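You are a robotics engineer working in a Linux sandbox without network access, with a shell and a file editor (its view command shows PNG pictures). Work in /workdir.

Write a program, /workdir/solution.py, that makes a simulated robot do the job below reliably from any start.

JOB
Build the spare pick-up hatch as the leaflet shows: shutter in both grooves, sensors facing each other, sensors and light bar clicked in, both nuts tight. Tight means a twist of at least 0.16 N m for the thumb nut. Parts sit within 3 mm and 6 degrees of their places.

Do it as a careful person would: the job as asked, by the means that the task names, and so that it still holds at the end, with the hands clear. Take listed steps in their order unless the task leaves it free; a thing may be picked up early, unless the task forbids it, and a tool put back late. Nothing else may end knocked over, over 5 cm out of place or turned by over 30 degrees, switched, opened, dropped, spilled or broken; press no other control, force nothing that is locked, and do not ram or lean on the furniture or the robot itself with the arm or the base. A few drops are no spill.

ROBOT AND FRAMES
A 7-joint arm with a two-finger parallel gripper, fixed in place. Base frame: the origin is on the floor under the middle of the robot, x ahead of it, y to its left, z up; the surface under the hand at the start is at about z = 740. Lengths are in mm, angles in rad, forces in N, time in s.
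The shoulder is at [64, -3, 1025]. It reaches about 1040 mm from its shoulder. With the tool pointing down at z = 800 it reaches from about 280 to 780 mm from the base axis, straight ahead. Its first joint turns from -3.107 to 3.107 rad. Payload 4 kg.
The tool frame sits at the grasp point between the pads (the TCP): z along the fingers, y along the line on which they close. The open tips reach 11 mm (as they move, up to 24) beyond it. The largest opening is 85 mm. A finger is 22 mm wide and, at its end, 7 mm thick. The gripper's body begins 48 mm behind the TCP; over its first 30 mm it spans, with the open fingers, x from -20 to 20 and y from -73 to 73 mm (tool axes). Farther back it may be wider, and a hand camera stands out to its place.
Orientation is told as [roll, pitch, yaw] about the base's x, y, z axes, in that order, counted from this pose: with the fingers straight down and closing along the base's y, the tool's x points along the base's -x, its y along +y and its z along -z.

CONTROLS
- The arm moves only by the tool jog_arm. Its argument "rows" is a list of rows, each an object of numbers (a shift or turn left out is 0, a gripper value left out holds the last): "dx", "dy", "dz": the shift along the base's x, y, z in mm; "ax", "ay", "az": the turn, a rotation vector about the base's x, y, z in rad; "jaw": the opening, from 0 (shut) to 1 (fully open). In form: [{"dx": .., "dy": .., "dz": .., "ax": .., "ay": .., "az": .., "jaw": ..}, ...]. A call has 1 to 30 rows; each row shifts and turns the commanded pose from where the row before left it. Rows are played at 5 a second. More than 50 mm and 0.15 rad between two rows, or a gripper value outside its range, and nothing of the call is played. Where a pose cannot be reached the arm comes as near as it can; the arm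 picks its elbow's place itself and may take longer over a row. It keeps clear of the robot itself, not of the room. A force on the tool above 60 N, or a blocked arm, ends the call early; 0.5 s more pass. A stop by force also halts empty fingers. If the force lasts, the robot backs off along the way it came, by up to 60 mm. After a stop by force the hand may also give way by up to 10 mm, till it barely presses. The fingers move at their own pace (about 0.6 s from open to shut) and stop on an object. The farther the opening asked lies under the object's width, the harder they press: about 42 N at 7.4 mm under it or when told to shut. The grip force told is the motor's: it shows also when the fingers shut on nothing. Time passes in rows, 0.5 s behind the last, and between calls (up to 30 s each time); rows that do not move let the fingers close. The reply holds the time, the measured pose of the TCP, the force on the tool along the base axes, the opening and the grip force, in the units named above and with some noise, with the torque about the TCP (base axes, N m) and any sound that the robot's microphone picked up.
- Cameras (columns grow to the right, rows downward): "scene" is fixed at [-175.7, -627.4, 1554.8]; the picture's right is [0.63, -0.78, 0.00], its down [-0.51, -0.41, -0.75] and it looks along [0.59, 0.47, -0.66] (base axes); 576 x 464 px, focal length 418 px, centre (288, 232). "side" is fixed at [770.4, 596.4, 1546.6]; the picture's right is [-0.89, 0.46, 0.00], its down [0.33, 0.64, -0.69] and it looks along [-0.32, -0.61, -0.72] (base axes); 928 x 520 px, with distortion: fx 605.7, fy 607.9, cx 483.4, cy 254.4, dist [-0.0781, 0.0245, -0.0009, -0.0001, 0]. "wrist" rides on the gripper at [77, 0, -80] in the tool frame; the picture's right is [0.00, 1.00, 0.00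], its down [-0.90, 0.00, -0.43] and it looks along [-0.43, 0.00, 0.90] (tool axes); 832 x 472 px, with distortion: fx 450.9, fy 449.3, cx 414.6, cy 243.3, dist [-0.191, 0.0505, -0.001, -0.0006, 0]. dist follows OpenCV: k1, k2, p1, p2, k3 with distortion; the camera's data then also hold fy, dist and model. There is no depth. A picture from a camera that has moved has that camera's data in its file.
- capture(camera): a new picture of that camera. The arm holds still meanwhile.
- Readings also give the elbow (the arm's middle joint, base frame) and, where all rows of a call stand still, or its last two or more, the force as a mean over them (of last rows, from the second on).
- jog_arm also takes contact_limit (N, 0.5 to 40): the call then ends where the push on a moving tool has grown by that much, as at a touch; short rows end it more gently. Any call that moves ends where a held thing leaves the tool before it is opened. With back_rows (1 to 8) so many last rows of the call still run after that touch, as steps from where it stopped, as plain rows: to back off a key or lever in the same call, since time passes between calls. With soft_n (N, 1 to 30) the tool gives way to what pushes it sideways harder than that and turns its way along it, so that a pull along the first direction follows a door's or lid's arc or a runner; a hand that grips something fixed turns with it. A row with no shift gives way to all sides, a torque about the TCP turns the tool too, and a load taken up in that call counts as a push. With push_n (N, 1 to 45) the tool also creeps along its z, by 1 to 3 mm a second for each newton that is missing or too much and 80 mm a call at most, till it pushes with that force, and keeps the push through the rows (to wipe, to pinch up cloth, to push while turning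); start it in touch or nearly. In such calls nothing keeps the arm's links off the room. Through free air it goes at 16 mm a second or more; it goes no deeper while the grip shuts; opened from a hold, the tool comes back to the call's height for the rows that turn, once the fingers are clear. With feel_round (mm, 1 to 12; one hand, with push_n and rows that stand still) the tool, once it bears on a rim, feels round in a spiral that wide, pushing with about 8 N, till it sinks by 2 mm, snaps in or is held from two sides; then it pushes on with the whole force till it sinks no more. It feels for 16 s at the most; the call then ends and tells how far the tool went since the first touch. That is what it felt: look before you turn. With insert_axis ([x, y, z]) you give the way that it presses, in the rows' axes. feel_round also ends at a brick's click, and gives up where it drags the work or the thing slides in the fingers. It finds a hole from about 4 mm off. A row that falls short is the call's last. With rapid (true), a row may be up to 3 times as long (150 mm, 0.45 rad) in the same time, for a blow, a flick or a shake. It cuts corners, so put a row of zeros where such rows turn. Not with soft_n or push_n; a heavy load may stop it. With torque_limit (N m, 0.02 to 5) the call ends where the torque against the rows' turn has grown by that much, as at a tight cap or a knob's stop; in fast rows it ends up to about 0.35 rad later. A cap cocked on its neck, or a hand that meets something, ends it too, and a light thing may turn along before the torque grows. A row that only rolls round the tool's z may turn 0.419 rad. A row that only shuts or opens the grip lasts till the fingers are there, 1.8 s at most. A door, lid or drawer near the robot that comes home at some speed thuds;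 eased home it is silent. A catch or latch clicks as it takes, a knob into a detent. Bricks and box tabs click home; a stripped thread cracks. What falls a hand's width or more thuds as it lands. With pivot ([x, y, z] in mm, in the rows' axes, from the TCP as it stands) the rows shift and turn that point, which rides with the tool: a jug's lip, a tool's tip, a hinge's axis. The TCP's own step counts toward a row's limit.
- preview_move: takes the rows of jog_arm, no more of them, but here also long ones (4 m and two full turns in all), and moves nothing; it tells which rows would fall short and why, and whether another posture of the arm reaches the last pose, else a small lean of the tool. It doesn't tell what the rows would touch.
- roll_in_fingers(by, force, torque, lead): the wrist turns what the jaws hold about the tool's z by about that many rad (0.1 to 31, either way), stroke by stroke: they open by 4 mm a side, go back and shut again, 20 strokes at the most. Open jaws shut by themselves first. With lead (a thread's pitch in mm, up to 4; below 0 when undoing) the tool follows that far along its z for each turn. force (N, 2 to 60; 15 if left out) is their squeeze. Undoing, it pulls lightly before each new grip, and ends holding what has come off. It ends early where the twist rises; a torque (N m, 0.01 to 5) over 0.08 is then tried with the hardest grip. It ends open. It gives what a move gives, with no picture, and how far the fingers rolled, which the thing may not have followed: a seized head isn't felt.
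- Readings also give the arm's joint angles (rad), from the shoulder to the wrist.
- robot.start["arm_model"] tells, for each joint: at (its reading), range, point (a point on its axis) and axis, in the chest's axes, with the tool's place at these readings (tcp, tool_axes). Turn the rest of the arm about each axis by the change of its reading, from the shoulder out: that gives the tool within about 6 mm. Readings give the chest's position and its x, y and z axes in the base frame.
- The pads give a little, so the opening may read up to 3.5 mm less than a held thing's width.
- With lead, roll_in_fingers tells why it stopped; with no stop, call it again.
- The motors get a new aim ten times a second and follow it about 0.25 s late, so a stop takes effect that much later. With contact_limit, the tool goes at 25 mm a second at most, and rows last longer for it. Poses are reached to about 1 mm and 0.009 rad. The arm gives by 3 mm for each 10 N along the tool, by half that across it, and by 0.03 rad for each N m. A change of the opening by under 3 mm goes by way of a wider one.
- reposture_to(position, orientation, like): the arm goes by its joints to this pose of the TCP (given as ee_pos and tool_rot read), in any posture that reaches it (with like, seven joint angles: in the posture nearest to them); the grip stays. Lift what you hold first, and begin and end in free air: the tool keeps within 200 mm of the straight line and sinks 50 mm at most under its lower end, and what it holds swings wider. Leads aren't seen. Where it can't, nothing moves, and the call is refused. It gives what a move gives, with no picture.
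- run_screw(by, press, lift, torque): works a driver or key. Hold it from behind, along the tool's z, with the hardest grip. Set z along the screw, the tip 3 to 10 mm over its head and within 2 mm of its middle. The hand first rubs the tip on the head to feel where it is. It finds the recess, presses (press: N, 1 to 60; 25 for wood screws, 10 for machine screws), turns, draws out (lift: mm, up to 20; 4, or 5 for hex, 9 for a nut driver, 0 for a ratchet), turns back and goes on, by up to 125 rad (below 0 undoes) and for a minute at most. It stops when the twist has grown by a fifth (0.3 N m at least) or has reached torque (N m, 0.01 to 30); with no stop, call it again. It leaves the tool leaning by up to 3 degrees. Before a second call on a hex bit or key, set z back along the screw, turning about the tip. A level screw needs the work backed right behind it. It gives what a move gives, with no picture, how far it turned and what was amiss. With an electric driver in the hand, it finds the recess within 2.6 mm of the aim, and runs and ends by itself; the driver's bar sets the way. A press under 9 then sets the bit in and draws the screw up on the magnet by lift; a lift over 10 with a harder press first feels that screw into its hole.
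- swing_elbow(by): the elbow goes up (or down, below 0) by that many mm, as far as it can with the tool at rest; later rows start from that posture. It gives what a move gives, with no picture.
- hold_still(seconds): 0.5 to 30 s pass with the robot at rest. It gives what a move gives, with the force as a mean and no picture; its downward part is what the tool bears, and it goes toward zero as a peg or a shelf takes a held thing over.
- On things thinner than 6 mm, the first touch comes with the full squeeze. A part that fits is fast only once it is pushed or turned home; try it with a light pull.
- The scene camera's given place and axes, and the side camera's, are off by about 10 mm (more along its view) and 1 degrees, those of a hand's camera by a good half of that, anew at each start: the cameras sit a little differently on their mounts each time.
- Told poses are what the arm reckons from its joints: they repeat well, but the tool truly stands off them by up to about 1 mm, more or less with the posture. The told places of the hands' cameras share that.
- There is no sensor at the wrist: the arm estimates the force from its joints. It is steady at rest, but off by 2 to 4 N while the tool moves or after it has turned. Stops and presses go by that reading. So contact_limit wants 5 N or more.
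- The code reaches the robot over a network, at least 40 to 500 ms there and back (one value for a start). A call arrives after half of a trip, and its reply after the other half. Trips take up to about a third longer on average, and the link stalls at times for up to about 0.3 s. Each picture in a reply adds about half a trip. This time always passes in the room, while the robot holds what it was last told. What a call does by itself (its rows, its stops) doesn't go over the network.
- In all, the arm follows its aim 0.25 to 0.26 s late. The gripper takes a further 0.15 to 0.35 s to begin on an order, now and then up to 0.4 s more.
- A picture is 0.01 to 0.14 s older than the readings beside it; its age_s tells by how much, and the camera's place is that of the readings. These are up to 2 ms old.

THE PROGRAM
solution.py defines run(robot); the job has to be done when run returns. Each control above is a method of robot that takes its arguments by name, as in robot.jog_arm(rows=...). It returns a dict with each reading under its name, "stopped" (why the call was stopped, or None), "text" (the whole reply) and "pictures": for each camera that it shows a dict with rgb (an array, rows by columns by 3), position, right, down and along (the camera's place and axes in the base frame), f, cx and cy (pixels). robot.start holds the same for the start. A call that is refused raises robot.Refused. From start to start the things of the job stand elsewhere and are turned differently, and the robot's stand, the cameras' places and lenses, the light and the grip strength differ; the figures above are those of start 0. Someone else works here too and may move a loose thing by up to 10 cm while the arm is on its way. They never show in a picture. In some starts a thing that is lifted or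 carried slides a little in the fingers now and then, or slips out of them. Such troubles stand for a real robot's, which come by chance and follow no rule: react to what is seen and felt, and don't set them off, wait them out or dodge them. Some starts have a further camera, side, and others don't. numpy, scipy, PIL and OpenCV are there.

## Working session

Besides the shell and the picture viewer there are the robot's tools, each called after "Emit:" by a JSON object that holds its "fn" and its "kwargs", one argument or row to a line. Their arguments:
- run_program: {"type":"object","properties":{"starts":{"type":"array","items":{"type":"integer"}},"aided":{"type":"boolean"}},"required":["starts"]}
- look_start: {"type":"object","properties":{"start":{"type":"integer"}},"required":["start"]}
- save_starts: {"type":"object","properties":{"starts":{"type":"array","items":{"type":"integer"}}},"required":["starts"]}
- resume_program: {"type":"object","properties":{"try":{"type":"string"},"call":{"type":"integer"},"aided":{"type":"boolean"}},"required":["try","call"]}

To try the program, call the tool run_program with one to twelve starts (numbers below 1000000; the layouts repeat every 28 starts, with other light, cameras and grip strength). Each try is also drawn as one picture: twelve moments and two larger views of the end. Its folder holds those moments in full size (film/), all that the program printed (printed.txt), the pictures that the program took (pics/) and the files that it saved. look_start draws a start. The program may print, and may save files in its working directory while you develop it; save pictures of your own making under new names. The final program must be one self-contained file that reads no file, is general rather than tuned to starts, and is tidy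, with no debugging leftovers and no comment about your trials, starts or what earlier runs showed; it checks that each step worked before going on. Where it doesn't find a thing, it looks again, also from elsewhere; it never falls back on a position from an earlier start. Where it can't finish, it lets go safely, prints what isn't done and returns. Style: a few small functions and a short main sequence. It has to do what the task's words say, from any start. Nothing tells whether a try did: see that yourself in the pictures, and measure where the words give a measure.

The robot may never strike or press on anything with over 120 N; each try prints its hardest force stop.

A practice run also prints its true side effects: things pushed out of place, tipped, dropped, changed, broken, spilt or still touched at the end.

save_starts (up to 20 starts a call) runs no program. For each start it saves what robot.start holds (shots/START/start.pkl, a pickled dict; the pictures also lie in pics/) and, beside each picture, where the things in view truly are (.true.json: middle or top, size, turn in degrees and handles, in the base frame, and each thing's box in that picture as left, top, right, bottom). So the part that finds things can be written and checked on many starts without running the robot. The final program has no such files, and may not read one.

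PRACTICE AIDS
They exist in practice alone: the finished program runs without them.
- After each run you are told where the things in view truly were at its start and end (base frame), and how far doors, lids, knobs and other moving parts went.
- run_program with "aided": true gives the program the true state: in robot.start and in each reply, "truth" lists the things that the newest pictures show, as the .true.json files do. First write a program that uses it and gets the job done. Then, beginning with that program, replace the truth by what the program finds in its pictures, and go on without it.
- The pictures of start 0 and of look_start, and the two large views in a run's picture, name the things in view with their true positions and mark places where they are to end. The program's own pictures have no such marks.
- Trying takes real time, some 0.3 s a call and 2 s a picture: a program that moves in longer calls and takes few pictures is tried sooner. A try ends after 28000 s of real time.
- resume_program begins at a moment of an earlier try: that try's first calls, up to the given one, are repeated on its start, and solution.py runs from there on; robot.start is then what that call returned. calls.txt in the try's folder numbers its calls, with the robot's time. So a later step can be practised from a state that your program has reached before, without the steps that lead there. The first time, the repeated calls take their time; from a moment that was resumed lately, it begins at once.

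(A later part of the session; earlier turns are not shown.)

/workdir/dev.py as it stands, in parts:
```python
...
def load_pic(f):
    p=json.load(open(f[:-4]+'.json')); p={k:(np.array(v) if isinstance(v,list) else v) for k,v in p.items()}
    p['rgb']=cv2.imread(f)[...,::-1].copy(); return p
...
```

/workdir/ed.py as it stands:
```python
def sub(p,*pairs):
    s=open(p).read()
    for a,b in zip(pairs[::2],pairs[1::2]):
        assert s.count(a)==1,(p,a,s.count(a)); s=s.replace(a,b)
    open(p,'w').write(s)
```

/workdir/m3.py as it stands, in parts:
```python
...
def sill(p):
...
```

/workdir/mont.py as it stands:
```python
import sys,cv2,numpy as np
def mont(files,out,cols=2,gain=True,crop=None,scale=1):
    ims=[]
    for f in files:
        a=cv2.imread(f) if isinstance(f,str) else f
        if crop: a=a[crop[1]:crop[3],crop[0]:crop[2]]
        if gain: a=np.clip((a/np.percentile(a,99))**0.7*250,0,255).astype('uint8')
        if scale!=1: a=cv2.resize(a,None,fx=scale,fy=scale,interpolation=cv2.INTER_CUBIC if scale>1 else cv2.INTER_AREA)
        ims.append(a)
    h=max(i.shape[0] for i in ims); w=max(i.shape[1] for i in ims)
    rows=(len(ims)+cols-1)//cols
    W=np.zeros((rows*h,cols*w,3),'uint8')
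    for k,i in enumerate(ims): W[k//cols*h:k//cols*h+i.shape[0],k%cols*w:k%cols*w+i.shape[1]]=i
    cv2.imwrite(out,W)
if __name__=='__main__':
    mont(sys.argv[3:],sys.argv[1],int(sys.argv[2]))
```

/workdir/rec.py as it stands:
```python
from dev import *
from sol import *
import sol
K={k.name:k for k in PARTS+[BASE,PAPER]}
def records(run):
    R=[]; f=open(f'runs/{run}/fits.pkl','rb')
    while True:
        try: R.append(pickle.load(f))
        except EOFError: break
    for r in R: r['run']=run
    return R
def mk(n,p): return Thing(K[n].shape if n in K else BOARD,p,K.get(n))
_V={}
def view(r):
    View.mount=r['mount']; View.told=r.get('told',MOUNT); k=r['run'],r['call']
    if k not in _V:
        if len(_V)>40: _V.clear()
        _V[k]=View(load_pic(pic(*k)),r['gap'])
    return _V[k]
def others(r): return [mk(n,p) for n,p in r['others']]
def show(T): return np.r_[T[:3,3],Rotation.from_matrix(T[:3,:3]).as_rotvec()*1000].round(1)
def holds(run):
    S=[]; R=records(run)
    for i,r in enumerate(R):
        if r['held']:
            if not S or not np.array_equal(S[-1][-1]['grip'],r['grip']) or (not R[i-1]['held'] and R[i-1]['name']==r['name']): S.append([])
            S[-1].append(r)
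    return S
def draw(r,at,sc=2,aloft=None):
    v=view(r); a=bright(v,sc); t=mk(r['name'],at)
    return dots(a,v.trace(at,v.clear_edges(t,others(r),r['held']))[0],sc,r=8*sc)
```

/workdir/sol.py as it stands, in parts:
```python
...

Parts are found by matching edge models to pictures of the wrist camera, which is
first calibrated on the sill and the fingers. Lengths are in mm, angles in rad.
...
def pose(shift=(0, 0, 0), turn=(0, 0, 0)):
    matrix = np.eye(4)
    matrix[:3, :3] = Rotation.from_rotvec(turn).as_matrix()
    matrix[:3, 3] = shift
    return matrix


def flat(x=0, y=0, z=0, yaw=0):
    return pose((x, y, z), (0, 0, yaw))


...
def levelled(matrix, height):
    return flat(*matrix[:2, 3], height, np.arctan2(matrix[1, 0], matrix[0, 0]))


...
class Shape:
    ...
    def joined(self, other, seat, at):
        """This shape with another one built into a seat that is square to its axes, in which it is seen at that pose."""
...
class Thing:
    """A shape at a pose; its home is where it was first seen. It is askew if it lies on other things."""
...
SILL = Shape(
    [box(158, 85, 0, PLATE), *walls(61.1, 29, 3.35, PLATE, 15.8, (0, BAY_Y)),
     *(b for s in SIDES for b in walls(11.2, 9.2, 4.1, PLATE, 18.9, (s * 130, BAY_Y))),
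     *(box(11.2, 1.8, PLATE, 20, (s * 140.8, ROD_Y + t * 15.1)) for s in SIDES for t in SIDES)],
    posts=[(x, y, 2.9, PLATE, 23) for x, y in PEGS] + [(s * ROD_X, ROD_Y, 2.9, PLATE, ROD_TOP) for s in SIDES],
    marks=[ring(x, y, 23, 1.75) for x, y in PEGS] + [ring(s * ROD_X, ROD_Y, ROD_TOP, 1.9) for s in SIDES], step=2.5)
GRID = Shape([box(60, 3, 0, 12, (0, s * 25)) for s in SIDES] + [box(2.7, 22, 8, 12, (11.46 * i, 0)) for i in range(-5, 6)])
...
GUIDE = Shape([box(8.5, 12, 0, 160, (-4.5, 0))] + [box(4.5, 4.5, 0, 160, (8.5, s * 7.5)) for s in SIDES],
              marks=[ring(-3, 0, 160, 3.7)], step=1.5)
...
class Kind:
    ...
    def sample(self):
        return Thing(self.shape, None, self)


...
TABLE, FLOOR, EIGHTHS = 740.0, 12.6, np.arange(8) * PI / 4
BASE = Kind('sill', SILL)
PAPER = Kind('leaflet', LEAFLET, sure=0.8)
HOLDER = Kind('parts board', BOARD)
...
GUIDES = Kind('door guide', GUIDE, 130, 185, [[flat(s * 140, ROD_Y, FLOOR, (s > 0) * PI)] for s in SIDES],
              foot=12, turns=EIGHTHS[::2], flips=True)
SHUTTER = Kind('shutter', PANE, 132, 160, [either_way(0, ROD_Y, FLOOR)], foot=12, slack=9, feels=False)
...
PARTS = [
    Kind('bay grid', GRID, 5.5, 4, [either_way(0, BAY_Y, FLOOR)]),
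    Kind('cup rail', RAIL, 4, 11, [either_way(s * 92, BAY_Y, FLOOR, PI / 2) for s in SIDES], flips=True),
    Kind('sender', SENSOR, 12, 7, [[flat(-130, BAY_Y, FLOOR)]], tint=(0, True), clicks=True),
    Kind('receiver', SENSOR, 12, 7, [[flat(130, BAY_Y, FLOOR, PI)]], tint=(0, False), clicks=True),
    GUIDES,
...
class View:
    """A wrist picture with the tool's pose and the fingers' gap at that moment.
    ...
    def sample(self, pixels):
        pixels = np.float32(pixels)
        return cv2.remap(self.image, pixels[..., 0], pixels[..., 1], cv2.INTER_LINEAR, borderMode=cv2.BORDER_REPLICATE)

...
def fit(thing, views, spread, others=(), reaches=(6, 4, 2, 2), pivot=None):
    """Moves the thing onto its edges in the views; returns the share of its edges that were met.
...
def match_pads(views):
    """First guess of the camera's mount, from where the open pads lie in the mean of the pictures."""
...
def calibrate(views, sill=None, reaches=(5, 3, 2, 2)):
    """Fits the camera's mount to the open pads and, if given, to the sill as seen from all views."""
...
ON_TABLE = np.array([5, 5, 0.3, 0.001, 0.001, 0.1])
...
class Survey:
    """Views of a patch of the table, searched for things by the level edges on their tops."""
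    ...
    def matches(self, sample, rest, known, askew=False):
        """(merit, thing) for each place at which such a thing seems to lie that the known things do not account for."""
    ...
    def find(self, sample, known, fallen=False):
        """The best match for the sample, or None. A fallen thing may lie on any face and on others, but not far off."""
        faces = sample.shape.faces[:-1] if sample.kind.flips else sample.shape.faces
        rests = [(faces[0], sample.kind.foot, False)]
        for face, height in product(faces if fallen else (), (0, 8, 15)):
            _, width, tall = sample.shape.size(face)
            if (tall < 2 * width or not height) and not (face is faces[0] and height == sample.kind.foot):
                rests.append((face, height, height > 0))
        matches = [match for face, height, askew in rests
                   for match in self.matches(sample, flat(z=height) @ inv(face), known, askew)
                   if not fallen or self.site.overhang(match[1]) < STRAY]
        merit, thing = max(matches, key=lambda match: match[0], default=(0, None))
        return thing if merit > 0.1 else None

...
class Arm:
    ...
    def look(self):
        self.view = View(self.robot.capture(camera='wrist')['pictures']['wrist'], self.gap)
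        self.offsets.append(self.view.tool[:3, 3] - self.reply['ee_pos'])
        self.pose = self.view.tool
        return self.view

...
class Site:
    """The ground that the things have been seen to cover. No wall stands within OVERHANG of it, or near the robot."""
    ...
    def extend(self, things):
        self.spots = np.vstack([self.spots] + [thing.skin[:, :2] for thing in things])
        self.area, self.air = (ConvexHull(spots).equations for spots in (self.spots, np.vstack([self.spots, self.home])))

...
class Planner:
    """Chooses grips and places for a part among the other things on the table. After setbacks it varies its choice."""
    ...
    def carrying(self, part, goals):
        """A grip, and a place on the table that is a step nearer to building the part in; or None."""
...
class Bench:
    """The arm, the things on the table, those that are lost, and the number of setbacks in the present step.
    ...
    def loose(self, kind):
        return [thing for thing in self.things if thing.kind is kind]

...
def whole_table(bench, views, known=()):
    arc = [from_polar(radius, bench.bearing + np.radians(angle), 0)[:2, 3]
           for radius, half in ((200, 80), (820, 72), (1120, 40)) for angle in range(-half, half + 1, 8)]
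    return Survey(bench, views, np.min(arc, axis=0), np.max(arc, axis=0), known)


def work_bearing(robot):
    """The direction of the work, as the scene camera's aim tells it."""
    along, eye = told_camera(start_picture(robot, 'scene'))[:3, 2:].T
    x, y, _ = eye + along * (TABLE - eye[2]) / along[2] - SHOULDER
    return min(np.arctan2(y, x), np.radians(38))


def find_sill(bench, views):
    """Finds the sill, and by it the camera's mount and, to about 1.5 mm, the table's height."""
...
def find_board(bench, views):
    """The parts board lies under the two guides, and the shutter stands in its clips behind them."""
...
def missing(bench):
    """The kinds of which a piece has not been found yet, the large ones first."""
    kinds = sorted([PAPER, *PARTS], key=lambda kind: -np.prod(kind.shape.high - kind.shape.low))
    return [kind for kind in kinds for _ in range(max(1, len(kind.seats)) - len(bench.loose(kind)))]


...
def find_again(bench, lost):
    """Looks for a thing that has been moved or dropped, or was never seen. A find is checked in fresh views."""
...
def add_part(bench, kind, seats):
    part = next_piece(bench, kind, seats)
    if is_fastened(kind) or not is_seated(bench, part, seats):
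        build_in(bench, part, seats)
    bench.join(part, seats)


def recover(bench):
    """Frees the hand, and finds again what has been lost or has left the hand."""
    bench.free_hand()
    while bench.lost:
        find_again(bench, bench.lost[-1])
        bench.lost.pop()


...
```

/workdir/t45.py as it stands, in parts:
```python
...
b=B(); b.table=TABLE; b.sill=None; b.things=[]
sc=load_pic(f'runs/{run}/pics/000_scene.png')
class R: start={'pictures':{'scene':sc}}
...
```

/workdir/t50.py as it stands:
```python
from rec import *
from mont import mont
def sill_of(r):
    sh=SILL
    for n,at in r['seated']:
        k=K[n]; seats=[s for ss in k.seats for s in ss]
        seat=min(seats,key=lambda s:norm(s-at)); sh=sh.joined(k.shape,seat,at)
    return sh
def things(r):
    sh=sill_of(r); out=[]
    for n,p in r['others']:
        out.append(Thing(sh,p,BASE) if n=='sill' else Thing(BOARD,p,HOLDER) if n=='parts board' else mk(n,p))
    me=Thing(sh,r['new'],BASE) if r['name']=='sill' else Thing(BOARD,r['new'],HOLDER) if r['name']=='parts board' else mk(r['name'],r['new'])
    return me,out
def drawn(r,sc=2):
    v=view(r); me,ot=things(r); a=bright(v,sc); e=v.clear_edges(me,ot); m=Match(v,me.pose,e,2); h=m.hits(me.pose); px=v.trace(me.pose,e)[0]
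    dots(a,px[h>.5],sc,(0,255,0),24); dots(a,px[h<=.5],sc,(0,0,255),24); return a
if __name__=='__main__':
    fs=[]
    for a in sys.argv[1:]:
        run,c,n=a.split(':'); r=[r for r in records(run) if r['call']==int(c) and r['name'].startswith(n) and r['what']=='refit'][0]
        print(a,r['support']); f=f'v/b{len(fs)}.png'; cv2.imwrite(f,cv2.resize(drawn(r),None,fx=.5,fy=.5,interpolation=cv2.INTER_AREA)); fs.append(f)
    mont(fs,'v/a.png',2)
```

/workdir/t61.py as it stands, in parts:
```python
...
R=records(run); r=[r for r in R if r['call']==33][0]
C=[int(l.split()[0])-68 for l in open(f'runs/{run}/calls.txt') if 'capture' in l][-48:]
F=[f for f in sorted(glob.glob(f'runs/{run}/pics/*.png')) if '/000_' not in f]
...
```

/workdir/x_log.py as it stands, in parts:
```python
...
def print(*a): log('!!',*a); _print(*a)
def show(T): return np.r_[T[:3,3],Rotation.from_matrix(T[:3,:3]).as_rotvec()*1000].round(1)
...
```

```bash
cd /workdir && cat > t65.py <<'E'
from t50 import *
run='043_start521'
C=[int(l.split()[0]) for l in open(f'runs/{run}/calls.txt') if 'capture' in l]
sc=load_pic(f'runs/{run}/pics/000_scene.png'); wr=load_pic(f'runs/{run}/pics/000_wrist.png')
views=[View(load_pic(pic(run,c)),85.3) for c in C[:9]]
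b=Bench.__new__(Bench); b.table=TABLE; b.sill=None; b.things=[]; b.site=Site()
class R: start={'pictures':{'scene':sc}}
b.bearing=work_bearing(R)
View.mount=match_pads(views); calibrate(views); find_sill(b,views)
table=whole_table(b,views)
for kind in [kind for kind in missing(b) if kind is not SHUTTER]:
    b.things+=filter(None,[table.find(kind.sample(),b.things)])
    if kind is GUIDES and len(b.loose(GUIDES))==2: find_board(b,views)
b.site.extend(b.things)
b.sill.pose=flat(481.5,329.5,b.table,np.radians(-143))
for k in PARTS[:5]:
    for seats in k.seats[:1 if k is GUIDES else 2]: b.sill.shape=b.sill.shape.joined(k.shape,seats[0],seats[0])
b.things=[t for t in b.things if t.kind not in PARTS[:5]]
vs=[View(load_pic(pic(run,c)),85.3) for c in (238,240,242)]
print('sill',fit(b.sill,vs,ON_TABLE),show(b.sill.pose))
pickle.dump((View.mount,b.table,b.sill.pose,[(t.kind.name,t.pose) for t in b.things if t is not b.sill],b.bearing),open('s521.pkl','wb'))
for cs in ((238,240,242),(245,247,249,251,253,255,257,259,261)):
    vs=[View(load_pic(pic(run,c)),85.3) for c in cs]
    spot=np.array([343,569.]); S=Survey(b,vs,spot-280,spot+280,b.things) if len(cs)==3 else whole_table(b,vs,b.things)
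    for h in (12,21,25,28):
        M=[(round(m,2),show(t.pose),t) for m,t in S.matches(GUIDES.sample(),flat(z=h),b.things,True)]; print(len(cs),h,[x[:2] for x in M])
        if M and h==25: g=M[0][2]
seats=GUIDES.seats[1]; P=Planner(b.things,b.table,b.site,1); plan=P.carrying(g,[b.sill.pose@s for s in seats])
print('plan',plan and (plan[0].width,show(plan[0].approach),show(plan[1])))
E
time python t65.py
```

```text
sill 0.8929591398877708 [  477.7   328.6   740.5    -0.4     1.4 -2492.6]
3 12 []
3 21 [(np.float64(0.27), array([ 423.4,  334.9,  765.4,   -3. ,    3.3, 2129.2]))]
3 25 [(np.float64(0.33), array([ 423.4,  334.9,  765.4,   -3.3,    3.6, 2129.3]))]
3 28 [(np.float64(0.26), array([ 423.5,  334.8,  765.5,   -3.9,    4.2, 2130. ]))]
9 12 []
9 21 [(np.float64(0.26), array([ 423.2,  335.5,  764.9,    0.7,    0.3, 2131.8]))]
9 25 [(np.float64(0.4), array([ 423.2,  335.5,  764.9,    0.8,    0.3, 2131.5]))]
9 28 [(np.float64(0.28), array([ 423.2,  335.6,  765. ,    1.3,    0.2, 2130.7]))]
plan (np.float64(26.0), array([    0. ,     0. ,   154.2,  2221.4, -2221.4,    -0. ]), array([ 310. ,  360. ,  740. ,    0. ,    0. , 2356.2]))
real	1m35.961s
user	1m34.377s
sys	0m1.304s
```

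```bash
cd /workdir && python - <<'E'
from ed import sub
import pickle
sub('src/d_search.py',
'''        rests = [(faces[0], sample.kind.foot, False)]
''',
'''        rests = [(faces[0], sample.kind.foot, False)]
        if fallen and sample.kind is GUIDES:
            rests.append((faces[0], FLOOR + GRID.high[2], True))
''')
E
sh mk.sh; diff runs/043_start516/solution.py sol.py; python - <<'E'
import pickle
m,table,sp,th,bearing=pickle.load(open('/workdir/s521.pkl','rb'))
open('/workdir/solution.py','a').write(f'''
def _run(robot):
    bench=Bench(robot); View.mount=np.array({m.tolist()}); bench.table={float(table)}; bench.bearing={float(bearing)}
    K={{k.name:k for k in PARTS+[BASE,PAPER,HOLDER]}}
    bench.sill=Thing(SILL,levelled(np.array({sp.tolist()}),bench.table),BASE)
    for k in PARTS[:5]:
        for seats in k.seats[:1 if k is GUIDES else 2]: bench.sill.shape=bench.sill.shape.joined(k.shape,seats[0],seats[0])
    guide=Thing(GUIDE,flat(344,568,752,np.radians(-120)),GUIDES)
    bench.things=[bench.sill,guide]+[Thing(K[n].shape,np.array(p),K[n]) for n,p in {[(n,p.tolist()) for n,p in th]}]
    bench.site.extend(bench.things); bench.likely=[guide.pose,bench.sill.pose@GUIDES.seats[1][0]]; bench.setbacks=1
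    bench.arm.look(); find_again(bench,guide)
    for i in range(2):
        try:
            if i: recover(bench)
            add_part(bench,GUIDES,GUIDES.seats[1]); print('guide is in'); break
        except Failed as t:
            print(t); bench.lost+=list({{x for x in (bench.held,t.thing) if x}})
            if robot.t>1000: break
''')
E
python -m pyflakes solution.py | head
```

```text
716a717,718
>         if fallen and sample.kind is GUIDES:
>             rests.append((faces[0], FLOOR + GRID.high[2], True))
python3.13: No module named pyflakes
```

Emit:
{"fn": "resume_program", "kwargs": {
  "try": "043_start521",
  "call": 235,
  "aided": false
}}

```text
start 521: the program ran to its end; ended at 772 s after 62 calls; force stops 0; side effects: none; picture: runs/044_start521/film.png
truly, at the start (base frame, mm): hatch sill middle [491.0, 341.0, 839.0], turned -139.0 degrees; door guide middle [260.0, 601.0, 832.0], turned -100.0 degrees; cup rail middle [496.0, 135.0, 747.0], turned 147.0 degrees; door guide middle [343.0, 569.0, 832.0], turned -120.0 degrees; cup rail middle [794.0, 160.0, 747.0], turned 61.0 degrees; bay grid middle [725.0, 8.0, 746.0], turned 139.0 degrees; shutter pane middle [324.0, 645.0, 828.0], turned -20.0 degrees; head bar middle [645.0, 140.0, 751.0], turned 42.0 degrees; beam sender middle [282.0, 344.0, 756.0], turned 78.0 degrees; beam receiver middle [177.0, 441.0, 756.0], turned -49.0 degrees; thumb nut middle [199.0, 377.0, 746.0], turned -90.0 degrees; thumb nut middle [248.0, 474.0, 746.0], turned 87.0 degrees; light bar middle [691.0, -80.0, 748.0], turned -55.0 degrees
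truly, at the end (base frame, mm): hatch sill middle [480.0, 330.0, 839.0], turned -143.0 degrees; door guide middle [630.0, 362.0, 833.0], turned -142.0 degrees; cup rail middle [542.0, 399.0, 760.0], turned -143.0 degrees; door guide middle [407.0, 193.0, 833.0], turned 38.0 degrees; cup rail middle [395.0, 289.0, 760.0], turned -143.0 degrees; bay grid middle [469.0, 345.0, 759.0], turned -143.0 degrees; shutter pane middle [324.0, 645.0, 828.0], turned -20.0 degrees; head bar middle [645.0, 140.0, 751.0], turned 42.0 degrees; beam sender middle [571.0, 422.0, 769.0], turned -143.0 degrees; beam receiver middle [366.0, 266.0, 769.0], turned -143.0 degrees; thumb nut middle [199.0, 377.0, 746.0], turned -90.0 degrees; thumb nut middle [248.0, 474.0, 746.0], turned 87.0 degrees; light bar middle [691.0, -80.0, 748.0], turned -55.0 degrees
guide is in
```

```bash
cd /workdir && cp sol.py solution.py && cut -c1-200 runs/044_start521/log.txt | tail -40
```

```text
  seated [  0.  -18.   12.6   0.    0.    0. ]
  seated [ -92.   -18.    12.6    0.     0.  1570.8]
  seated [  92.   -18.    12.6    0.     0.  1570.8]
  seated [-130.   -18.    12.6    0.     0.     0. ]
  seated [ 130.   -18.    12.6    0.     0.  3141.6]
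  seated [-140.    65.    12.6    0.     0.     0. ]
found again door guide call 14 [ 423.1  335.   765.7   -0.1    3.9 2126.7] up [0. 0. 1.] askew True []
== door guide [ 423.1  335.   765.7   -0.1    3.9 2126.7] call 14 t 616.7
  fetch to [ 310.   360.   740.     0.     0.  2356.2]
  take w 26.0 50.0 tool [  0.    0.  154.2] axis [ 0.  0. -1.] wrist [535.89   1.06  -0.19]
  #18 fit door guide 0.99 [ 0.1 -1.2  1.3 -3.6  0.9 -5.3]
  #22 memo 0.74 379 [ 0.4 -0.1  0.7]
found again door guide call 41 [ 309.   359.8  740.1    0.1    0.3 2359.5] up [0. 0. 1.] askew False []
  take w 24.0 48.0 tool [  0.    0.  154.3] axis [ 0.  0. -1.] wrist [472.84   0.9    1.39]
  #44 fit door guide 0.84 [-0.  -0.3  0.1  0.2 -0.  -1.3]
  #48 memo 0.76 574 [-0.   0.1 -0.1]
  #51 hold [-0.   0.   0.1]
  #51 fit sill 0.95 [ 1.1 -0.3  0.1 -0.5 -0.5  2.4]
  #53 hold [-0.   0.1  0.2]
  #53 fit sill 0.94 [-0.4 -0.   0.1 -0.5 -0.9  1.4]
  #56 hold [0.  0.1 0.1]
  lower to 171: 170.7 [ -0.5   0.5 170.6   4.8   2.7   1.9] F [-1.3, -0.5, -0.9]
  #59 hold [ 0.   0.1 -0.6]
  lower to -3: 0.7 [-0.7  0.4  0.7  3.4  6.2  1.5] F [-0.8, 0.0, 3.8]
  #62 fit sill 0.87 [-0.2 -0.2  0.2 -0.9 -1.2 -1.4]
  #62 fit door guide 0.78 [-0.  -0.1  0.1 -0.4 -0.2 -0.8]
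  seated [ 140.    65.1   12.7    0.4   -0.6 3140.8]
!! guide is in
wall 406 sim 771.6 cpu 67 calls 62 pics 22
```

```bash
cd /workdir && diff runs/043_start516/solution.py solution.py; md5sum sol.py solution.py; grep -c "Logged\|truth\|pickle\|open(" solution.py; cd /tmp && python -c "
import runpy; m=runpy.run_path('/workdir/solution.py'); print(m['run'])"; tail -16 /workdir/solution.py; grep -c "left the tool" /workdir/runs/043_start*/printed.txt
```

```text
716a717,718
>         if fallen and sample.kind is GUIDES:
>             rests.append((faces[0], FLOOR + GRID.high[2], True))
bc7090625ec9658f15944aa2040f3c9d  sol.py
bc7090625ec9658f15944aa2040f3c9d  solution.py
0
<function run at 0x7f0a3fd53600>


def run(robot):
    bench = Bench(robot)
    steps = [(kind, seats) for kind in PARTS for seats in kind.seats]
    try:
        survey(bench)
        persist(bench, 'sill', draw_near, span_to_nuts, bench.sill)
        while steps:
            persist(bench, steps[0][0].name, add_part, *steps[0])
            steps.pop(0)
        print('The hatch is built.')
    except (Stuck, robot.Refused) as trouble:
        print(f'Stopped: {trouble}. Not built in: ' + ', '.join(kind.name for kind, _ in steps))
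    with suppress(Failed, robot.Refused):
        bench.free_hand()
/workdir/runs/043_start516/printed.txt:4
/workdir/runs/043_start517/printed.txt:0
/workdir/runs/043_start518/printed.txt:0
/workdir/runs/043_start519/printed.txt:2
/workdir/runs/043_start520/printed.txt:0
/workdir/runs/043_start521/printed.txt:2
/workdir/runs/043_start522/printed.txt:3
/workdir/runs/043_start523/printed.txt:0
/workdir/runs/043_start524/printed.txt:0
/workdir/runs/043_start525/printed.txt:0
/workdir/runs/043_start526/printed.txt:1
/workdir/runs/043_start527/printed.txt:0
```

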